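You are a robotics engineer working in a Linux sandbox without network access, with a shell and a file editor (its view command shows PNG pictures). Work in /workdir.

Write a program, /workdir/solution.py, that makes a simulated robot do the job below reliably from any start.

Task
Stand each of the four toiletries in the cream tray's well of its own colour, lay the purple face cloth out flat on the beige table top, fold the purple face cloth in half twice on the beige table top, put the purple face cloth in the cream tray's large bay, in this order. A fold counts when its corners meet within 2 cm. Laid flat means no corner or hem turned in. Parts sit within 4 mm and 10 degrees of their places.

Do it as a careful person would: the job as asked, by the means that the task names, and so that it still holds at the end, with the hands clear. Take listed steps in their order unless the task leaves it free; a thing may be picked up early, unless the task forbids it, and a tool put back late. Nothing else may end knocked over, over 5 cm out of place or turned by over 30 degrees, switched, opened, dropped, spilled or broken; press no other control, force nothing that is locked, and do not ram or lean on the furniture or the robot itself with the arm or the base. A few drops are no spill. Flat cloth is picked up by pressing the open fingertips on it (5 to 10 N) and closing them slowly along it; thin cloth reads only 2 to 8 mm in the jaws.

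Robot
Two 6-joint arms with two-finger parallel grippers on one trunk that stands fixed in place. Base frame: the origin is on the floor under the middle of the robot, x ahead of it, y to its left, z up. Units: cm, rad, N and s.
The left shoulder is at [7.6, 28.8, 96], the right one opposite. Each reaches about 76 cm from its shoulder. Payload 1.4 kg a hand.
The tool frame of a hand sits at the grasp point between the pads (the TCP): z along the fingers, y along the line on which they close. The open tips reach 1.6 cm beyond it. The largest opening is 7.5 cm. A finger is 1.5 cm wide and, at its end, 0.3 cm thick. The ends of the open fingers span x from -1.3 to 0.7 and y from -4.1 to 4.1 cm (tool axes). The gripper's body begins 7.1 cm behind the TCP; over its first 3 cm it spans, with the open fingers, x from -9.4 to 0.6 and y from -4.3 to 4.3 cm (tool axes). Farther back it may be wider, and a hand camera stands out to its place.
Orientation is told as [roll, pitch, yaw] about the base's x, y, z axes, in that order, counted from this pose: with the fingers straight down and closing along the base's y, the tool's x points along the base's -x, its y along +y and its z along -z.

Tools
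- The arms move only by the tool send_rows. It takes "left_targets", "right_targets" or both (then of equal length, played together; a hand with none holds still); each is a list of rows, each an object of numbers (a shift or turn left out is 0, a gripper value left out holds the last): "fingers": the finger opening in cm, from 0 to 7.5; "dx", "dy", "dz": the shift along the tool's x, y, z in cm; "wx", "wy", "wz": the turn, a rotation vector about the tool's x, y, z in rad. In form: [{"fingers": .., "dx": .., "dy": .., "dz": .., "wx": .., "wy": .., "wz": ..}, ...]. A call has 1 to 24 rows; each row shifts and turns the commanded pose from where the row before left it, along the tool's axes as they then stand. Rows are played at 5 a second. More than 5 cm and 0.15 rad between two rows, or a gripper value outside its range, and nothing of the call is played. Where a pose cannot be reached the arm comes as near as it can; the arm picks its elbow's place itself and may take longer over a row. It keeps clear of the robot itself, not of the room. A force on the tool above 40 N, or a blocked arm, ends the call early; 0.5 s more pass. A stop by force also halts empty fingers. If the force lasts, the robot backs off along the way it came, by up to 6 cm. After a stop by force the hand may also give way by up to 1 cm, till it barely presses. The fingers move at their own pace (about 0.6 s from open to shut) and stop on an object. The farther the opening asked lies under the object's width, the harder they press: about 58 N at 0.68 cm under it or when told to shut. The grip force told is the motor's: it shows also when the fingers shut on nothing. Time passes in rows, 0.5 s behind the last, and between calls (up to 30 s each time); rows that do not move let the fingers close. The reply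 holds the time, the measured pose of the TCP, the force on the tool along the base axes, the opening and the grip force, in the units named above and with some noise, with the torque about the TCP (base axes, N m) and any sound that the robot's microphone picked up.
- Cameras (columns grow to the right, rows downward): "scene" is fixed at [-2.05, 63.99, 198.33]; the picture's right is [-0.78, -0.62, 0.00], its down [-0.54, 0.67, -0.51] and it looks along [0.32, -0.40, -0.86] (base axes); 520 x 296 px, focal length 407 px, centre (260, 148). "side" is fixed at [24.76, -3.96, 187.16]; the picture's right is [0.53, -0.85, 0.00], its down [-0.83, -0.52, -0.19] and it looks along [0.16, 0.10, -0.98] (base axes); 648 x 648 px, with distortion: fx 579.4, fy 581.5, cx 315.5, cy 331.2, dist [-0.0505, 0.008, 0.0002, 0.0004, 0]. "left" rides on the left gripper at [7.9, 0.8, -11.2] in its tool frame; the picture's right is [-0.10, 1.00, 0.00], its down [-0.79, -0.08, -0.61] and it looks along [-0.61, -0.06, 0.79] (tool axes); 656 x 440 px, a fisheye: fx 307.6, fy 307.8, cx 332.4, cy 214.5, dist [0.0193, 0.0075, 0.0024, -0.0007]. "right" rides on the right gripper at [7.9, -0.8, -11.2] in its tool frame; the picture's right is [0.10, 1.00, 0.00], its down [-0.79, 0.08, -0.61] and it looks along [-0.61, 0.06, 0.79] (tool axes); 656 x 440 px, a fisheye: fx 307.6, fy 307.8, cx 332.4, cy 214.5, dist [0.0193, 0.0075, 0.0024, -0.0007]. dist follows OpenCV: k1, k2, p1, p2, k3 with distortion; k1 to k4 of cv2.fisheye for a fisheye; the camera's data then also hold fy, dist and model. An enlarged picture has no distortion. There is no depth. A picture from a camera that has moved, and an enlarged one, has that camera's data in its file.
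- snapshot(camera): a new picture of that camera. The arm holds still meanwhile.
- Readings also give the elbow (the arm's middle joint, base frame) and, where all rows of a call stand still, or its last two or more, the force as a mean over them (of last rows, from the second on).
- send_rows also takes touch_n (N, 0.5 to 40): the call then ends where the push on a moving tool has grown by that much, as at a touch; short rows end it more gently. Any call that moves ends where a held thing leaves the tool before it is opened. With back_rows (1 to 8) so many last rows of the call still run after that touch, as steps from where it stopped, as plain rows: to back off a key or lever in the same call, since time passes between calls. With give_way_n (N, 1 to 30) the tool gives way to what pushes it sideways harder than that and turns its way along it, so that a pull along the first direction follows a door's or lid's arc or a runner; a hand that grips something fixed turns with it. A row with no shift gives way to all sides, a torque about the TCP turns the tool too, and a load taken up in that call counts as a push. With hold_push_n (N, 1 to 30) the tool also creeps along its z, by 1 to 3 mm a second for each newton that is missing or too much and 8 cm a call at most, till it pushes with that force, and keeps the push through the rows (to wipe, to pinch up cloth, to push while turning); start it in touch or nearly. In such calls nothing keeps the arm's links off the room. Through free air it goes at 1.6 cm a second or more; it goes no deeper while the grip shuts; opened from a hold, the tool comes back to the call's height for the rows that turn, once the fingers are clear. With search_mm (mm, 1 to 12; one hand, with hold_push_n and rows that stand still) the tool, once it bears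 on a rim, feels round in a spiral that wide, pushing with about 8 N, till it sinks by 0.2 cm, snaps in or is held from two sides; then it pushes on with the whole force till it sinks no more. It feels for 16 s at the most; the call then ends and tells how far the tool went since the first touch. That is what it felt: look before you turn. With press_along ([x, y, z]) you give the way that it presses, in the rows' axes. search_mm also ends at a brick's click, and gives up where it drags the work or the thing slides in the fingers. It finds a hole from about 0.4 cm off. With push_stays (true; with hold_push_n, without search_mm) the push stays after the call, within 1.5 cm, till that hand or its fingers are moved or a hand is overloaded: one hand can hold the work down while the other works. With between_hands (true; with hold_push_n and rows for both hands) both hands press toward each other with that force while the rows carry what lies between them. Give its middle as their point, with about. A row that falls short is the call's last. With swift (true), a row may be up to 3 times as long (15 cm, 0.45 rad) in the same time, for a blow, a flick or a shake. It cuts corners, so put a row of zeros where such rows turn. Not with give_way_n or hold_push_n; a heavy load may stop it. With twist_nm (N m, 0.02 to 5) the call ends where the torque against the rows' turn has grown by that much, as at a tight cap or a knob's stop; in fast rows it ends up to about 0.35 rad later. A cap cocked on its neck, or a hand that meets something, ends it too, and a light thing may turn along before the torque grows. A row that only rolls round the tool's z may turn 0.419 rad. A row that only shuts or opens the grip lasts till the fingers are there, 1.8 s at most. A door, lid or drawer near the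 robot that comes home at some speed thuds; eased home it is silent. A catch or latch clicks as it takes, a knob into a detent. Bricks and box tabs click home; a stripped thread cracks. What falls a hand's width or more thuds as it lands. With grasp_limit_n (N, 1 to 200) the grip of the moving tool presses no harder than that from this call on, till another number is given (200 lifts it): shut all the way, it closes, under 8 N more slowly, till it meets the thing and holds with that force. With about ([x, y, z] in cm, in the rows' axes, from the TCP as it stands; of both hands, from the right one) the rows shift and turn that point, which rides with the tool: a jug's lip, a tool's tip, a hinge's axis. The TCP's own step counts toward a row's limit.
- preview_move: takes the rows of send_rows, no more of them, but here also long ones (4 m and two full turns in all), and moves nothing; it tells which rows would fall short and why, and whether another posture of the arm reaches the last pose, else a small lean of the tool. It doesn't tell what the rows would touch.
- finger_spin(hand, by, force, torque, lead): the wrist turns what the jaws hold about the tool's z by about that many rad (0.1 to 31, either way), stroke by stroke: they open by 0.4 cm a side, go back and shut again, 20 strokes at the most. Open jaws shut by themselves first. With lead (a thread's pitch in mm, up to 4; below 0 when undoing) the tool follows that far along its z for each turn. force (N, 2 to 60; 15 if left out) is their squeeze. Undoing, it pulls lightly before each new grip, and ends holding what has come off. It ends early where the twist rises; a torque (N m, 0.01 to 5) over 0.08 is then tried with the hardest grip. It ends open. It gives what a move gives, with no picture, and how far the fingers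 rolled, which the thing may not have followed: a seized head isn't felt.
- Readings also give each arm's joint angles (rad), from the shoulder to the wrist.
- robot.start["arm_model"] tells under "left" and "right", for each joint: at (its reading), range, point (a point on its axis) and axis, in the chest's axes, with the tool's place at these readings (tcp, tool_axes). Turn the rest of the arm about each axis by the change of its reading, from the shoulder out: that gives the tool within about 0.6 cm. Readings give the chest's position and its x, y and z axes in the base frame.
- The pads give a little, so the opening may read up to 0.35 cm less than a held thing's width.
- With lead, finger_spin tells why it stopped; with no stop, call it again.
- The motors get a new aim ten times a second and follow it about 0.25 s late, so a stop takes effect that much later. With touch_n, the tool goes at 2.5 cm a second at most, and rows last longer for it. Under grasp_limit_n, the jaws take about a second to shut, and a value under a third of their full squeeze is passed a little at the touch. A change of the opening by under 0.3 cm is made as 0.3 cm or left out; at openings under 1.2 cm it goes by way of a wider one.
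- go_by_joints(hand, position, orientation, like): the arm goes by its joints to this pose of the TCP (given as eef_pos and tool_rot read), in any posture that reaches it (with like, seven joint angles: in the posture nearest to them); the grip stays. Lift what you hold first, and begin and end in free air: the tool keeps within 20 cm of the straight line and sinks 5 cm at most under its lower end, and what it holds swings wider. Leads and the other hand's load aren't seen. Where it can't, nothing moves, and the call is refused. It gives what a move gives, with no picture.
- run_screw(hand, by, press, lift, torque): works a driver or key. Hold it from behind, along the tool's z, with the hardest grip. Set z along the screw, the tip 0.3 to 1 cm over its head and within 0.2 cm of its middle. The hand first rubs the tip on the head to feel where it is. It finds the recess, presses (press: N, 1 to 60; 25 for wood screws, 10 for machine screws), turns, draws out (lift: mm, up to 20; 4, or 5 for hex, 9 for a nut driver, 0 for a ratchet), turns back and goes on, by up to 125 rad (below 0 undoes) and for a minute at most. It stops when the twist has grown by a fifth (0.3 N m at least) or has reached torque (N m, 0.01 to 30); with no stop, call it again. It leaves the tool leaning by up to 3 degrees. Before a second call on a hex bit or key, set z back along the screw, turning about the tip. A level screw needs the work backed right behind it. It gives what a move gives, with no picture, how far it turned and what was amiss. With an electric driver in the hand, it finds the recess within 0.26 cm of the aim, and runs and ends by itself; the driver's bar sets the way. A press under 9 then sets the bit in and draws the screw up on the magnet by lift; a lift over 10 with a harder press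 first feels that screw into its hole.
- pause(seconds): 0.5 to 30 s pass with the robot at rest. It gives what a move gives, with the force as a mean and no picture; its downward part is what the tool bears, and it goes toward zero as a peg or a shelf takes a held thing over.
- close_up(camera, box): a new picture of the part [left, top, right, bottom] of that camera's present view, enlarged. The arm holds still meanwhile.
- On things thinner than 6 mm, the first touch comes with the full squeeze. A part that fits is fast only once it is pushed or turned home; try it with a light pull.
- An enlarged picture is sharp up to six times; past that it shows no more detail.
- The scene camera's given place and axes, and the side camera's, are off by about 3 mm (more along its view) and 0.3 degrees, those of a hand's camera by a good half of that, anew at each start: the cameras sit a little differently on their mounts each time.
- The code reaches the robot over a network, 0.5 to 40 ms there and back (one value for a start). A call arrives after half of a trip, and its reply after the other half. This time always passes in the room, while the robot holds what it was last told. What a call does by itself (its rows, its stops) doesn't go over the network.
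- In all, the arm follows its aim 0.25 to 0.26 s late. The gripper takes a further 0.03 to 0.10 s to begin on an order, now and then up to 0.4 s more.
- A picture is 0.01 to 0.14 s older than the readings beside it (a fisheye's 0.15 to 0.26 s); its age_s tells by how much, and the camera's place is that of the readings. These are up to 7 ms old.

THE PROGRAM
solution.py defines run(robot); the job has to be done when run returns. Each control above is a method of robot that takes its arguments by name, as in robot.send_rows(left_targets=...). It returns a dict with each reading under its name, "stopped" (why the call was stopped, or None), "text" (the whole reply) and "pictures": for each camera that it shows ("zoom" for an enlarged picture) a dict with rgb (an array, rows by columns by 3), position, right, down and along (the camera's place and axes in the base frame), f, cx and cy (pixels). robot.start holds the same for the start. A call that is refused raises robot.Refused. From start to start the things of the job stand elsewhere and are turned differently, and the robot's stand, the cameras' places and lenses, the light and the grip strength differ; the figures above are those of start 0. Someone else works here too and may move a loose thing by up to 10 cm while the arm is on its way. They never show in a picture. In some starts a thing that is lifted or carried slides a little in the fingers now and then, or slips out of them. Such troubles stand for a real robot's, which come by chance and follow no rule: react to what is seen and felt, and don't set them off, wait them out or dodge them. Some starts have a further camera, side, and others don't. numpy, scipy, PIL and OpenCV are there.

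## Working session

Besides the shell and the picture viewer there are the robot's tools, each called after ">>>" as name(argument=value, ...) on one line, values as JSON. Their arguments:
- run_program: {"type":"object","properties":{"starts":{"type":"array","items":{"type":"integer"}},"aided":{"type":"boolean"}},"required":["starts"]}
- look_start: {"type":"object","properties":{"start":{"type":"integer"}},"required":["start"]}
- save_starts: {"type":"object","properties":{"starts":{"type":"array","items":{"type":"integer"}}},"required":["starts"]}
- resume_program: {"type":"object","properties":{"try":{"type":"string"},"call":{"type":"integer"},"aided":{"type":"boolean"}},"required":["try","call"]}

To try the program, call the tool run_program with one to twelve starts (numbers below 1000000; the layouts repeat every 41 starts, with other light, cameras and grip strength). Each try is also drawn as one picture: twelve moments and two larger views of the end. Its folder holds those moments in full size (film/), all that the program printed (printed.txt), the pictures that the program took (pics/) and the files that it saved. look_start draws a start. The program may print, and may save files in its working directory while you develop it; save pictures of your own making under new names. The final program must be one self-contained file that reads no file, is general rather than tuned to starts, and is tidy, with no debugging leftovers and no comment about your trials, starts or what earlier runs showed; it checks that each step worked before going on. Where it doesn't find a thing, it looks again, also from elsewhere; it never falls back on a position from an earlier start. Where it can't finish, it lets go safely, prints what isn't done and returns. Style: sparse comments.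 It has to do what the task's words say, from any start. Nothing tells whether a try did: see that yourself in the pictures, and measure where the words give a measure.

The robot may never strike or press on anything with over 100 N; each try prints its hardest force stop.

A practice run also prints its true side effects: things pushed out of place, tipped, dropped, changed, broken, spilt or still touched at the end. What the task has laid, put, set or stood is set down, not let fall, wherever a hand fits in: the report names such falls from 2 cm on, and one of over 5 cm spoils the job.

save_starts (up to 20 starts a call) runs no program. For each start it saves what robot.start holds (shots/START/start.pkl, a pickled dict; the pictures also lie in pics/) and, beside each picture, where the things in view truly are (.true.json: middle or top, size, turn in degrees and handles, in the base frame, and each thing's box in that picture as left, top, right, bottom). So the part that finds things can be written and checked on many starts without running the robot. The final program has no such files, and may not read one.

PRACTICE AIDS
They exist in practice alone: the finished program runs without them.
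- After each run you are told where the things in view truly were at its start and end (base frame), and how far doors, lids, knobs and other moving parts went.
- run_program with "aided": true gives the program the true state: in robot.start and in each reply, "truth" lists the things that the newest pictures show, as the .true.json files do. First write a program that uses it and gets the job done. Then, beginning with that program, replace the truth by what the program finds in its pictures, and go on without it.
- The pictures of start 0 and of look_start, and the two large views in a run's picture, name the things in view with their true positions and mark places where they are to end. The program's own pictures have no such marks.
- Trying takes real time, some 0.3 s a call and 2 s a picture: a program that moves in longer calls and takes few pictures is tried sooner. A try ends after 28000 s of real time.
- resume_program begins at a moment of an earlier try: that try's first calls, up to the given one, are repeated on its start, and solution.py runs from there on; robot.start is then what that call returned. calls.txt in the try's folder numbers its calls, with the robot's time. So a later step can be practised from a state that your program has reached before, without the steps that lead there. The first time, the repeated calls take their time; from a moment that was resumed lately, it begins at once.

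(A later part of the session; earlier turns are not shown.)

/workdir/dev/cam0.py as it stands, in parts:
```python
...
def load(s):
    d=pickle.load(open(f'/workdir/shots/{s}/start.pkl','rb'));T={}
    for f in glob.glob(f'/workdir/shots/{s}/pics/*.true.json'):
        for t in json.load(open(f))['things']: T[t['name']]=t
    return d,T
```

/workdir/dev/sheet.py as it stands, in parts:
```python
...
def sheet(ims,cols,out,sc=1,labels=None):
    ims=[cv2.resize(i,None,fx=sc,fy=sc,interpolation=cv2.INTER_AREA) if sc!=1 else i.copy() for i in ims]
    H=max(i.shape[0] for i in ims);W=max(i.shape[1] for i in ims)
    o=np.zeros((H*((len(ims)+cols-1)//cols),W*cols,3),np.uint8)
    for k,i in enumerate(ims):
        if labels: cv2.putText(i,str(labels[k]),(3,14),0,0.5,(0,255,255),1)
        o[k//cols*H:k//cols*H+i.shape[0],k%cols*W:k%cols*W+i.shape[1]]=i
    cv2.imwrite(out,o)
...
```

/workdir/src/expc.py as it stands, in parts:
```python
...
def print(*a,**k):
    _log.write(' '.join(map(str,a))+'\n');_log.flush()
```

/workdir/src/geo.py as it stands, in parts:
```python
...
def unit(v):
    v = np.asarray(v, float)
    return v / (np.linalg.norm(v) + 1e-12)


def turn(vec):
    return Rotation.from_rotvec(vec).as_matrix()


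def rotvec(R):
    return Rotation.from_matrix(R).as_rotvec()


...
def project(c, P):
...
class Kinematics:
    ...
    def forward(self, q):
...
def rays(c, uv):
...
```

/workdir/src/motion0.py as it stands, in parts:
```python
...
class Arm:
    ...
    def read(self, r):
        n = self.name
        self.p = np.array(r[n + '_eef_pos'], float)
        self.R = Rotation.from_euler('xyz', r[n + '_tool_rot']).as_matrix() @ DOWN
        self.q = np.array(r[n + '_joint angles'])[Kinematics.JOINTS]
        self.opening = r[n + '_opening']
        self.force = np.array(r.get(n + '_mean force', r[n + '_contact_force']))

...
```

View /workdir/view/m.png

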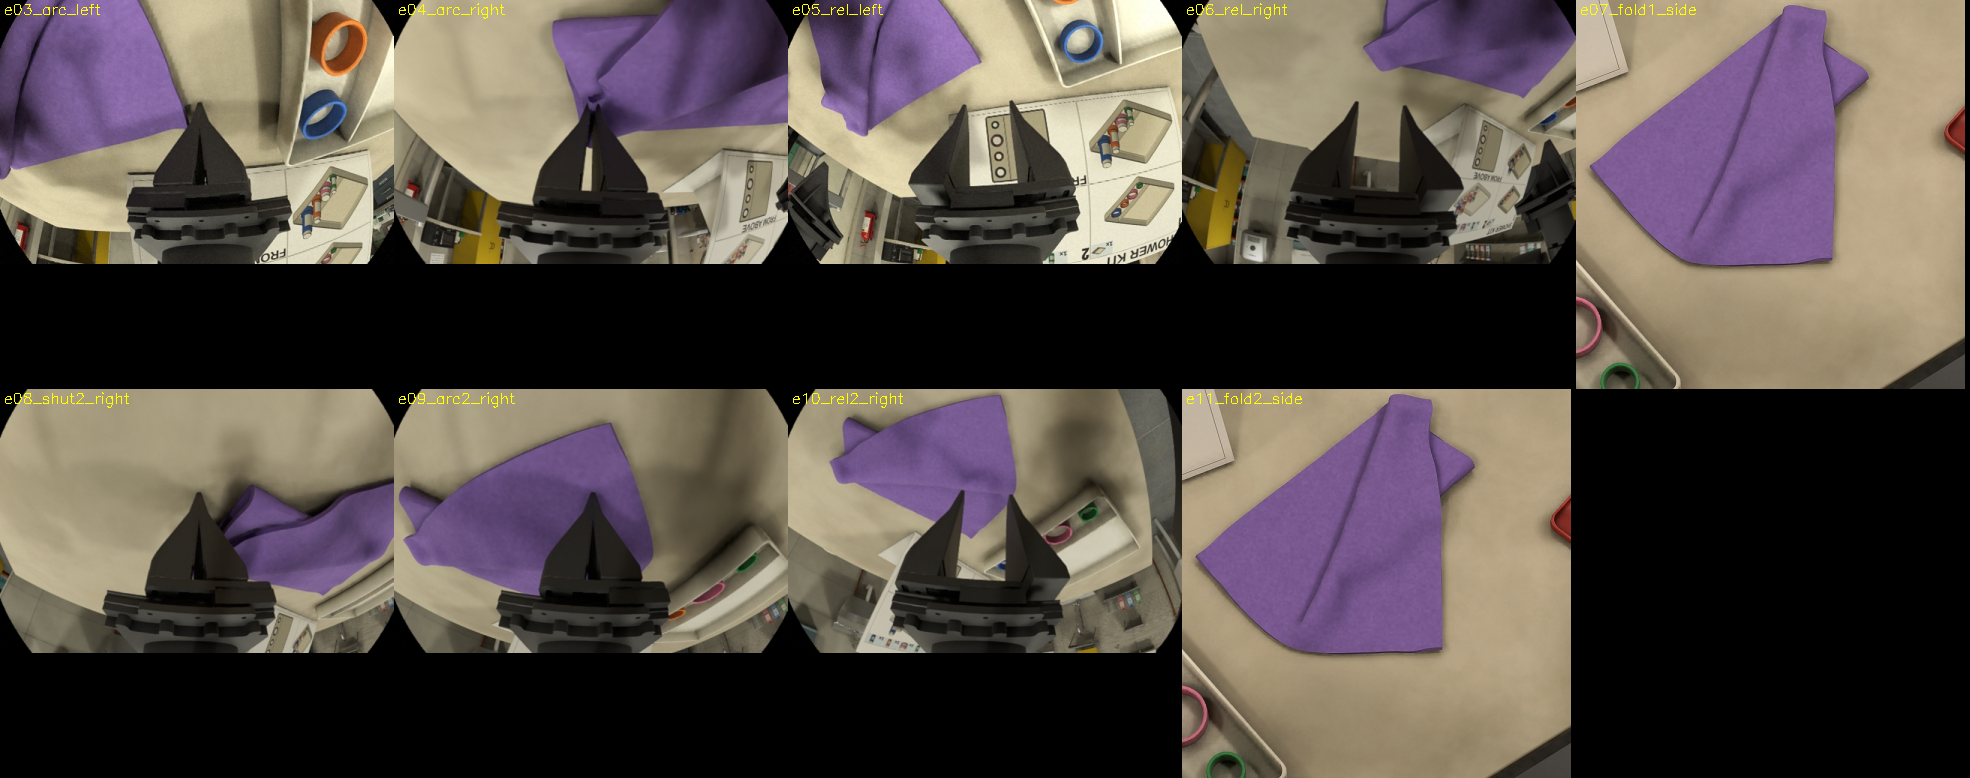

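```bash
cd /workdir
cat > dev/sift0.py <<'E'
import sys,pickle,glob,time;sys.path[:0]=['dev'];exec(open('src/geo.py').read());exec(open('src/motion0.py').read())
C=pickle.load(open('dev/calib0.pkl','rb'));np.set_printoptions(suppress=True,linewidth=200)
sift=cv2.SIFT_create(1500,contrastThreshold=.015)
mask=np.full((440,656),255,np.uint8);cv2.fillPoly(mask,[np.array([[110,440],[110,300],[245,150],[265,150],[262,310],[395,310],[392,150],[420,150],[540,300],[540,440]])],0)
for f in sorted(glob.glob('runs/007*/log.pkl')):
    L=pickle.load(open(f,'rb'));s=L['start'];t0=time.time()
    K={n:Kinematics(s['arm_model'][n],np.array(s['chest position'])) for n in('left','right')}
    V=[e for e in L['log'] if e['kind'] in K]
    for e in V:
        kp,e['des']=sift.detectAndCompute(cv2.cvtColor(e['pic']['rgb'],cv2.COLOR_RGB2GRAY),mask)
        e['d']=rays(e['pic'],np.array([k.pt for k in kp])+.25);_,_,P,A=K[e['kind']].forward(e['q']);e['A']=A;e['J']=np.cross(A,e['pic']['position']-P)
        e['des']=np.sqrt(e['des']/e['des'].sum(1,keepdims=True))
    I=[];D1=[];D2=[]
    for i,a in enumerate(V):
        for j,b in enumerate(V[:i]):
            bl=b['pic']['position']-a['pic']['position']
            if np.linalg.norm(bl)<4:continue
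            S=a['des']@b['des'].T;k=S.argmax(1);top=np.partition(S,-2,axis=1)[:,-2:]
            ok=((1-top[:,1])<.6*(1-top[:,0]))&(S.argmax(0)[k]==np.arange(len(k)))
            d1,d2=a['d'][ok],b['d'][k[ok]];n=np.cross(unit(bl),d1);ok=abs((n*d2).sum(1))<.12
            I+=[(i,j)]*ok.sum();D1.append(d1[ok]);D2.append(d2[ok])
    I=np.array(I);D1=np.concatenate(D1);D2=np.concatenate(D2);n=len(V)
    def poses(x):
        W=[];O=[]
        for i,e in enumerate(V):
            k=0 if e['kind']=='left' else 12;dq=x[k:k+6]+x[24+6*i:30+6*i]
            W.append(turn(dq@e['A']+e['R']@x[k+6:k+9]));O.append(e['pic']['position']+dq@e['J']+e['R']@x[k+9:k+12])
        return np.array(W),np.array(O)
    sig=np.r_[np.tile(np.r_[[.02,.02,.02,.03,.035,.04],[.003]*3,[.15]*3],2),[.005]*6*n]
    def res(y,sc):
        x=y*sig;W,O=poses(x);a=np.einsum('nij,nj->ni',W[I[:,0]],D1);b=np.einsum('nij,nj->ni',W[I[:,1]],D2);t=O[I[:,1]]-O[I[:,0]]
        u,v=np.cross(t,a),np.cross(t,b);r=(u*b).sum(1)/np.sqrt((u*u).sum(1)+(v*v).sum(1))/sc
        return np.r_[r/np.sqrt(1+r*r)*min(1,.003/sc+.3),y]
    y=np.zeros(len(sig));t1=time.time()
    for sc in(.04,.01,.003):r=least_squares(res,y,args=(sc,),max_nfev=8);y=r.x
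    x=y*sig;W,O=poses(x);inl=(abs(r.fun[:len(I)])<.6).sum()
    E=[];F=[]
    for c in C[f]['views']:
        if c['n']<110:continue
        i=[k for k,e in enumerate(V) if np.allclose(e['q'],c['q'])][0];e=V[i]
        E.append(np.degrees(rotvec(W[i]@turn(c['x'][:3]).T)));F.append(O[i]-c['o']-c['x'][3:])
    print(f[9:16],len(I),inl,'t %.1f %.1f'%(t1-t0,time.time()-t1),'L',np.degrees(x[:6]).round(1),'R',np.degrees(x[12:18]).round(1),'err',np.mean(E,0).round(1),np.std(E,0).round(1),np.mean(F,0).round(1))
E
OMP_NUM_THREADS=1 python3 dev/sift0.py 2>&1 | grep -v Warn
```

```text
start1/ 1463 906 t 2.2 2.2 L [ 0.1  0.9 -0.6  0.3 -0.8 -0.2] R [ 0.2 -0.   0.8 -0.2  1.6 -2.8] err [-0.1  1.  -0. ] [0.4 0.6 0.2] [0.5 0.1 0.2]
start12 2236 1437 t 2.9 3.8 L [-0.9  0.5  0.3  1.8 -2.  -1.5] R [ 2.  -0.2 -0.  -0.1  1.  -3.6] err [-0.3  1.3  0.3] [0.2 0.1 0.2] [-0.7  0.   0.1]
start14 2218 1253 t 3.0 3.7 L [ 1.3  0.5  0.4 -0.7  0.9 -2.4] R [-0.3  0.7  0.7  1.6  1.6  0.3] err [ 0.   0.7 -1.1] [0.5 0.1 0.1] [ 0.  -0.1 -0.4]
start17 1215 656 t 2.3 2.2 L [-1.   0.5  0.7  2.2  0.6 -1. ] R [ 1.5  0.   0.4 -0.9  0.4 -0.3] err [0.1 0.8 1.3] [0.2 0.5 0.1] [-1.7  0.4 -0. ]
start2/ 3263 2169 t 3.6 5.1 L [-0.3  0.5  0.1 -0.5  2.  -0.6] R [ 1.8  0.1 -0.2 -3.3  1.1 -2.1] err [-0.   1.1  0.4] [0.4 0.  0.2] [ 0.6  0.7 -0.3]
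start21 763 406 t 1.9 1.6 L [ 0.6  0.4  0.4  1.   1.4 -3.7] R [-0.8  0.8  0.4  1.7  0.3  1.8] err [ 0.6  1.2 -0.4] [0.4 0.1 0.1] [-0.1 -0.1  0.1]
start27 835 480 t 1.8 1.6 L [-1.2  0.5  0.4  1.9  1.5  4.7] R [ 0.9  0.2 -0.1 -0.5  1.   0.3] err [-0.2  0.7  1.1] [0. 0. 0.] [-1.2  1.1 -0.4]
start28 2137 1249 t 3.2 3.5 L [ 0.4  0.4 -0.1 -1.3 -0.5  1. ] R [-0.9  0.5  0.4  0.3  0.4  3. ] err [ 0.   0.8 -0.6] [0.3 0.1 0.1] [ 0.8 -0.4 -0.5]
start33 2536 1600 t 2.7 3.8 L [-0.1  0.9 -0.3 -0.9 -2.2  2.1] R [-0.8  0.4  0.1  0.7 -0.1  2.9] err [-0.3  1.  -0.6] [0.3 0.1 0.1] [ 0.7 -0.4 -0.2]
start39 2092 1191 t 2.8 3.4 L [-0.4  0.8  0.1  2.9  2.1  2.8] R [ 1.1  0.4  0.5 -0.4 -0.2  1. ] err [-0.2  1.6  1.1] [0.2 0.1 0.2] [-1.1  0.3  0.1]
start40 2070 1243 t 3.4 3.9 L [ 0.3  0.5  0.5  0.2 -1.6 -4. ] R [-0.4  0.4  1.1  2.4  1.2  0.9] err [ 0.2  0.8 -1.3] [0.6 0.2 0.1] [-0.1 -0.1 -0.5]
start7/ 1833 1107 t 2.6 3.0 L [-0.8  0.4  0.5  2.2  1.1 -2. ] R [ 1.4 -0.1  0.2 -1.2 -0.6  0.4] err [-0.   0.7  1.6] [0.  0.2 0.1] [-1.1  0.7 -0.4]
```

```bash
cd /workdir && cat > /tmp/c.py <<'E'
import sys,pickle,glob;sys.path[:0]=['dev'];exec(open('src/geo.py').read());from sheet import sheet
ims=[];H=[]
for s in range(0,60,3):
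    d=pickle.load(open(f'shots/{s}/start.pkl','rb'))
    for n in('left','right'):
        c=d['pictures'][n];X,Y=np.meshgrid(np.arange(27,60,1.),np.arange(-15,70,1.));uv=project(c,np.stack([X,Y,X*0+74],-1)).reshape(-1,2).astype(int)
        uv=uv[(uv>0).all(1)&(uv<[656,300]).all(1)];v=c['rgb'][uv[:,1],uv[:,0]].astype(float)
        v=v[(v[:,0]>80)&(v[:,1]>v[:,2]*1.03)&(v[:,1]>.65*v[:,0])&(v[:,1]<1.15*v[:,0])];H.append((s,n[0],len(v),*np.median(v,0).astype(int).tolist()) if len(v) else (s,n[0],0))
print(H)
for f in sorted(glob.glob('runs/007*/log.pkl')):
    L=pickle.load(open(f,'rb'))
    for kind,i in(('right',1),('left',1)):
        c=[e for e in L['log'] if e['kind']==kind][i]['pic']
        X,Y=np.meshgrid(np.arange(27,60,1.),np.arange(-15,70,1.));uv=project(c,np.stack([X,Y,X*0+74],-1)).reshape(-1,2).astype(int)
        uv=uv[(uv>0).all(1)&(uv<[656,300]).all(1)];v=c['rgb'][uv[:,1],uv[:,0]].astype(float)
        v=v[(v[:,0]>80)&(v[:,1]>v[:,2]*1.03)&(v[:,1]>.65*v[:,0])&(v[:,1]<1.15*v[:,0])];t=np.median(v,0)
        im=np.clip(c['rgb']/t*160,0,255).astype(np.uint8);ims.append(im[:340,:,::-1])
sheet(ims,6,'view/m.png',.5)
E
python3 /tmp/c.py
```

```text
[(0, 'l', 2328, 219, 204, 168), (0, 'r', 1335, 240, 224, 186), (3, 'l', 2227, 204, 196, 173), (3, 'r', 1951, 194, 192, 174), (6, 'l', 2304, 202, 193, 166), (6, 'r', 1614, 178, 172, 150), (9, 'l', 1919, 202, 183, 146), (9, 'r', 1442, 207, 187, 147), (12, 'l', 2261, 193, 179, 158), (12, 'r', 2257, 205, 179, 151), (15, 'l', 2269, 154, 143, 120), (15, 'r', 2078, 158, 146, 119), (18, 'l', 2375, 208, 194, 167), (18, 'r', 2119, 199, 177, 151), (21, 'l', 2150, 190, 186, 159), (21, 'r', 1435, 204, 184, 153), (24, 'l', 2392, 156, 156, 133), (24, 'r', 2181, 175, 163, 136), (27, 'l', 2232, 173, 163, 140), (27, 'r', 1110, 183, 183,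 163), (30, 'l', 2358, 136, 134, 119), (30, 'r', 2180, 178, 169, 147), (33, 'l', 2375, 190, 174, 144), (33, 'r', 2244, 194, 163, 128), (36, 'l', 1935, 216, 208, 182), (36, 'r', 1395, 221, 208, 177), (39, 'l', 2261, 190, 172, 141), (39, 'r', 1898, 146, 135, 114), (42, 'l', 1980, 219, 198, 155), (42, 'r', 1463, 254, 251, 205), (45, 'l', 2461, 178, 169, 139), (45, 'r', 2109, 185, 169, 137), (48, 'l', 2310, 190, 176, 149), (48, 'r', 1469, 213, 211, 184), (51, 'l', 2420, 197, 181, 153), (51, 'r', 1908, 179, 169, 143), (54, 'l', 2315, 212, 193, 161), (54, 'r', 1884, 185, 164, 135), (57, 'l', 2342, 254, 230, 180), (57, 'r', 1463, 231, 218, 178)]
```

View /workdir/view/m.png

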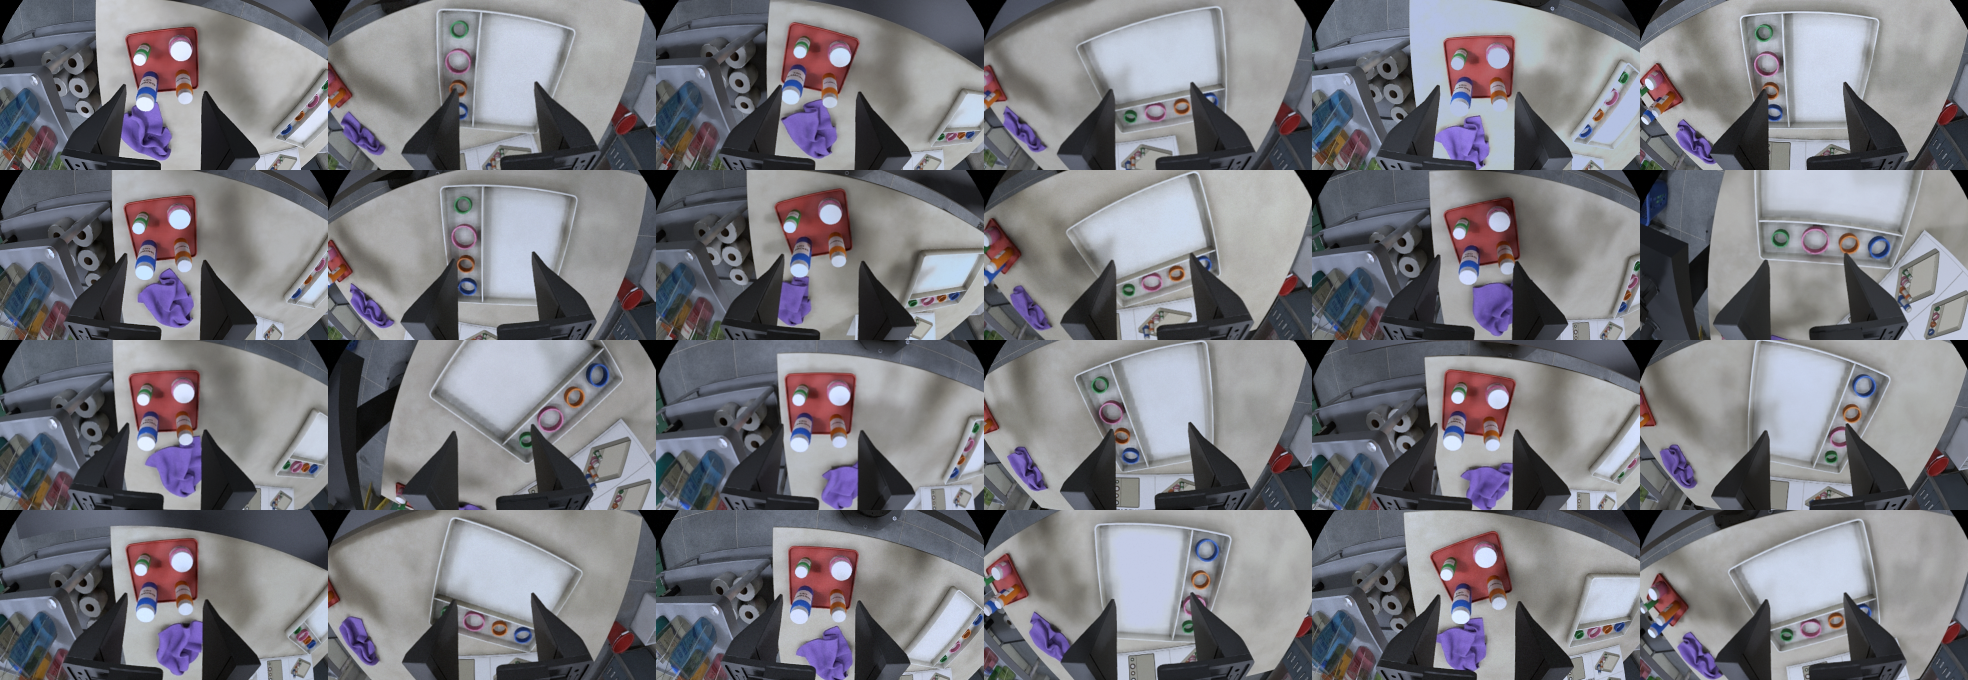

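```bash
cd /workdir; ls; ls src dev runs; wc -l src/*.py dev/*.py
```

```text
dev
pics
runs
shots
solution.py
src
start0
view
dev:
calib0.pkl
calib0.py
calib1.py
cam0.py
kin0.py
layouts.pkl
layouts.py
maps.py
mont.py
place.py
ringfit.py
sheet.py
sift0.py
summ.py
t.py
trayfit.py

runs:
004_start0
005_start4
005_start6
006_start11
006_start20
007_start1
007_start12
007_start14
007_start17
007_start2
007_start21
007_start27
007_start28
007_start33
007_start39
007_start40
007_start7
008_start10
008_start36
008_start39
009_start36
010_start10
010_start36
011_start10
011_start36
011_start37
011_start39
012_start10
013_start10
014_start10
015_start10

src:
base.py
exp1.py
exp2.py
exp3.py
exp4.py
exp5.py
exp6.py
exp7.py
exp8.py
exp9.py
expc.py
geo.py
motion0.py
  177 src/base.py
   34 src/exp1.py
   24 src/exp2.py
   43 src/exp3.py
   14 src/exp4.py
   24 src/exp5.py
   50 src/exp6.py
   30 src/exp7.py
   33 src/exp8.py
   30 src/exp9.py
   49 src/expc.py
  117 src/geo.py
   71 src/motion0.py
   34 dev/calib0.py
   31 dev/calib1.py
   22 dev/cam0.py
   45 dev/kin0.py
   41 dev/layouts.py
   15 dev/maps.py
   14 dev/mont.py
   27 dev/place.py
   30 dev/ringfit.py
   12 dev/sheet.py
   42 dev/sift0.py
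   15 dev/summ.py
   16 dev/t.py
   71 dev/trayfit.py
 1111 total
```

```bash
cd /workdir; cat src/geo.py src/motion0.py src/expc.py
```

```text
import math

import cv2
import numpy as np
from scipy import ndimage
from scipy.optimize import least_squares
from scipy.spatial.transform import Rotation

DOWN = np.diag([-1.0, 1.0, -1.0])
UP = np.array([0.0, 0.0, 1.0])


def unit(v):
    v = np.asarray(v, float)
    return v / (np.linalg.norm(v) + 1e-12)


def turn(vec):
    return Rotation.from_rotvec(vec).as_matrix()


def rotvec(R):
    return Rotation.from_matrix(R).as_rotvec()


def about(axis, angle):
    x, y, z = axis
    K = np.array([[0, -z, y], [z, 0, -x], [-y, x, 0]])
    return np.eye(3) + math.sin(angle) * K + (1 - math.cos(angle)) * K @ K


def tool(yaw, lean=0.0, roll=0.0):
    """Fingers down, leaning by `lean` toward the heading `yaw` and by `roll` to its left."""
    return about((0, 0, 1), yaw) @ about((0, 1, 0), -lean) @ about((1, 0, 0), roll) @ DOWN


def project(c, P):
    d = np.asarray(P, float) - c['position']
    x, y, z = d @ c['right'], d @ c['down'], d @ c['along']
    if c.get('model') == 'fisheye':
        r = np.hypot(x, y) + 1e-9
        t, k = np.arctan2(r, z), c['dist']
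        t2 = t * t
        s = t * (1 + t2 * (k[0] + t2 * (k[1] + t2 * (k[2] + t2 * k[3])))) / r
        a, b = x * s, y * s
    else:
        z = np.maximum(z, 1e-3)
        a, b = x / z, y / z
        if c.get('model') == 'radial':
            k, r2 = c['dist'], np.minimum(a * a + b * b, 2.0)
            s = 1 + r2 * (k[0] + r2 * (k[1] + r2 * k[4]))
            a, b = (a * s + 2 * k[2] * a * b + k[3] * (r2 + 2 * a * a),
                    b * s + k[2] * (r2 + 2 * b * b) + 2 * k[3] * a * b)
    return np.stack([c['cx'] + c['f'] * a, c['cy'] + c.get('fy', c['f']) * b], -1)


class Kinematics:
    JOINTS = [0, 1, 3, 4, 5, 6]

    def __init__(self, model, chest):
        j = self.JOINTS
        self.at, self.range = np.array(model['at'])[j], np.array(model['range'])[j]
        self.point = np.array(model['point'])[j] + chest
        self.axis = np.array([unit(a) for a in np.array(model['axis'])[j]])
        self.tcp = np.array(model['tcp']) + chest
        self.axes = Rotation.from_matrix(np.array(model['tool_axes']).T).as_matrix()
        self.base = self.point[0][:2]

    def forward(self, q):
        R, t, points, axes = np.eye(3), np.zeros(3), [], []
        for p, a, angle in zip(self.point, self.axis, q - self.at):
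            points.append(R @ p + t)
            axes.append(R @ a)
            r = about(a, angle)
            t = t + R @ (p - r @ p)
            R = R @ r
        return R @ self.tcp + t, R @ self.axes, np.array(points), np.array(axes)

    def inverse(self, p, R, q):
        q = np.array(q, float)
        for _ in range(40):
            pp, RR, points, axes = self.forward(q)
            e = np.r_[p - pp, 20 * rotvec(R @ RR.T)]
            if np.abs(e).max() < 0.02:
                return q, min((q - self.range[:, 0]).min(), (self.range[:, 1] - q).min())
            J = np.r_[np.cross(axes, pp - points).T, 20 * axes.T]
            dq = np.linalg.solve(J.T @ J + 0.3 * np.eye(6), J.T @ e)
            q = q + dq * min(1, 0.5 / (np.abs(dq).max() + 1e-9))
        return q, -9.0


def rays(c, uv):
    uv = np.asarray(uv, float)
    a, b = (uv[..., 0] - c['cx']) / c['f'], (uv[..., 1] - c['cy']) / c.get('fy', c['f'])
    z = np.ones_like(a)
    if c.get('model') == 'fisheye':
        r, k = np.hypot(a, b) + 1e-9, c['dist']
        t = r
        for _ in range(5):
            t2 = t * t
            t = r / (1 + t2 * (k[0] + t2 * (k[1] + t2 * (k[2] + t2 * k[3]))))
        a, b, z = a * np.sin(t) / r, b * np.sin(t) / r, np.cos(t)
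    elif c.get('model') == 'radial':
        k, a0, b0 = c['dist'], a, b
        for _ in range(5):
            r2 = a * a + b * b
            s = 1 + r2 * (k[0] + r2 * (k[1] + r2 * k[4]))
            a, b = ((a0 - 2 * k[2] * a * b - k[3] * (r2 + 2 * a * a)) / s,
                    (b0 - k[2] * (r2 + 2 * b * b) - 2 * k[3] * a * b) / s)
    d = a[..., None] * c['right'] + b[..., None] * c['down'] + z[..., None] * c['along']
    return d / np.linalg.norm(d, axis=-1, keepdims=True)


def on_plane(origin, d, z):
    return origin[:2] + d[..., :2] * ((z - origin[2]) / np.minimum(d[..., 2], -0.02))[..., None]


TIP = np.array([-0.3, 0.0, 1.6])


class Arm:
    def __init__(self, name, start):
        self.name = name
        self.kin = Kinematics(start['arm_model'][name], np.array(start['chest position']))
        self.read(start)

    def read(self, r):
        n = self.name
        self.p = np.array(r[n + '_eef_pos'], float)
        self.R = Rotation.from_euler('xyz', r[n + '_tool_rot']).as_matrix() @ DOWN
        self.q = np.array(r[n + '_joint angles'])[Kinematics.JOINTS]
        self.opening = r[n + '_opening']
        self.force = np.array(r.get(n + '_mean force', r[n + '_contact_force']))

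    def heading(self, p):
        return math.atan2(p[1] - self.kin.base[1], p[0] - self.kin.base[0])


def blend(a, b, t):
    return a[0] + (b[0] - a[0]) * t, a[1] @ turn(rotvec(a[1].T @ b[1]) * t)


class Bot:
    def __init__(self, robot):
        self.robot = robot
        self.arms = {n: Arm(n, robot.start) for n in ('left', 'right')}
        self.last = robot.start

    def take(self, r):
        self.last = r
        for a in self.arms.values():
            a.read(r)
        return r

    def play(self, paths, step=4.0, spin=0.13, fingers=None, rest=0, **kw):
        paths = {n: [(self.arms[n].p, self.arms[n].R)] + list(p) for n, p in paths.items()}
        rows = {n: [] for n in paths}
        for i in range(len(next(iter(paths.values()))) - 1):
            count = max(max(math.ceil(np.linalg.norm(p[i + 1][0] - p[i][0]) / step),
                            math.ceil(np.linalg.norm(rotvec(p[i][1].T @ p[i + 1][1])) / spin), 1) for p in paths.values())
            for n, p in paths.items():
                for k in range(count):
                    a, b = blend(p[i], p[i + 1], k / count), blend(p[i], p[i + 1], (k + 1) / count)
                    values = np.r_[a[1].T @ (b[0] - a[0]), rotvec(a[1].T @ b[1])]
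                    rows[n].append(dict(zip(('dx', 'dy', 'dz', 'wx', 'wy', 'wz'), map(float, values))))
        for r in rows.values():
            r += [{} for _ in range(rest)]
            if fingers is not None:
                r[0]['fingers'] = fingers
        for i in range(0, len(r), 24):
            reply = self.take(self.robot.send_rows(**{n + '_targets': v[i:i + 24] for n, v in rows.items()}, **kw))
            short = [k for k in reply if 'out of reach' in k]
            if reply['stopped'] or short:
                print('STOP', (reply['stopped'] or '')[:70], [reply[k][:60] for k in short])
                return False
        return True

    def move(self, goals, **kw):
        return self.play({n: [g] for n, g in goals.items()}, **kw)

    def swing(self, goals, **kw):
        paths = {}
        for n, (p, R) in goals.items():
            a = self.arms[n]
            q, margin = a.kin.inverse(p, R, a.q)
            if margin < 0: print('UNREACHABLE', n, p.round(1), margin)
            paths[n] = [a.kin.forward(a.q + (q - a.q) * t)[:2] for t in (0.25, 0.5, 0.75)] + [(p, R)]
        return self.play(paths, **kw)
import pickle,time
D=np.radians
def at(tip,R): return (np.array(tip,float)-R@TIP,R)
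class X(Bot):
    def __init__(s,robot):
        super().__init__(robot);s.s=robot.start;s.t0=time.time();s.k=0;s.T={t['name']:t for t in robot.start.get('truth',[])}
        s.cams={n:c for n,c in robot.start.get('pictures',{}).items() if n in('scene','side')}
        if 'side' not in s.cams: s.cams['side']=s.snap('side')
    def cloth(s,r=None):
        r=r or s.last
        for t in r.get('truth',[]): s.T[t['name']]=t
        return s.T['purple face cloth']
    def corners(s): return np.array(s.cloth()['own_corners'])
    def zoom(s,p,w,tag='',cam='side'):
        c=s.cams[cam];u,v=project(c,p);r=c['f']*w/np.linalg.norm(np.array(p)-c['position'])
        H,W=c['rgb'].shape[:2];ru=r*W/H
        z=s.robot.close_up(camera=cam,box=[int(max(0,u-ru)),int(max(0,v-r)),int(min(W,u+ru)),int(min(H,v+r))])
        s.cloth(z);s.save(z['pictures']['zoom']['rgb'],tag+'_'+cam)
    def snap(s,cam,tag=''):
        z=s.robot.snapshot(camera=cam)
        for t in z.get('truth',[]): s.T[t['name']]=t
        s.save(z['pictures'][cam]['rgb'],tag+'_'+cam);return z['pictures'][cam]
    def save(s,rgb,tag):
        s.k+=1;cv2.imwrite(f'e{s.k:02d}_{tag}.png',rgb[:,:,::-1])
    def say(s,tag,*names):
        c=s.cloth()
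        print(tag,'t',s.last['time_s'],round(time.time()-s.t0),[(n[0],s.tip(n).round(1).tolist(),s.arms[n].opening) for n in names],c['own_corners'],c['lies_open'],c['top_z'],flush=True)
    def tip(s,n): a=s.arms[n];return a.p+a.R@TIP
    def pose(s,n,tip,close=None,up=8,least=0):
        a=s.arms[n];h=a.heading(tip)
        for lean in range(least,75,5):
            R0=tool(h,D(lean))
            if close is None: opts=[R0]
            else:
                d=(close-h)%np.pi-np.pi/2
                opts=[tool(h+d,D(lean)*np.cos(d),D(lean)*np.sin(-d)*k) for k in (0,)]
            for R in opts:
                if all(m>.06 and q[2]>e for u,e in ((0,1.0),(up,.75)) for q,m in [a.kin.inverse(*at(np.array(tip)+[0,0,u],R),a.q)]): return R
        print('no pose',n,tip);return R0
    def to(s,least=0,**k):
        return {n:at(p,s.pose(n,p,up=1,least=least)) for n,p in k.items()}
    def pinch(s,spec,width,rows=1,z=72.3):
        s.swing({n:at([p[0],p[1],82],R) for n,(p,R) in spec.items()},fingers=width)
        s.play({n:[at([p[0],p[1],76],R),at([p[0],p[1],z],R)] for n,(p,R) in spec.items()},step=2,rest=1)
        s.take(s.robot.send_rows(**{n+'_targets':[{'fingers':float(f)} for f in np.linspace(width,0,rows+1)[1:]]+[{}] for n in spec}))
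        s.say('shut',*spec)
_log=open('log.txt','w')
def print(*a,**k):
    _log.write(' '.join(map(str,a))+'\n');_log.flush()
```

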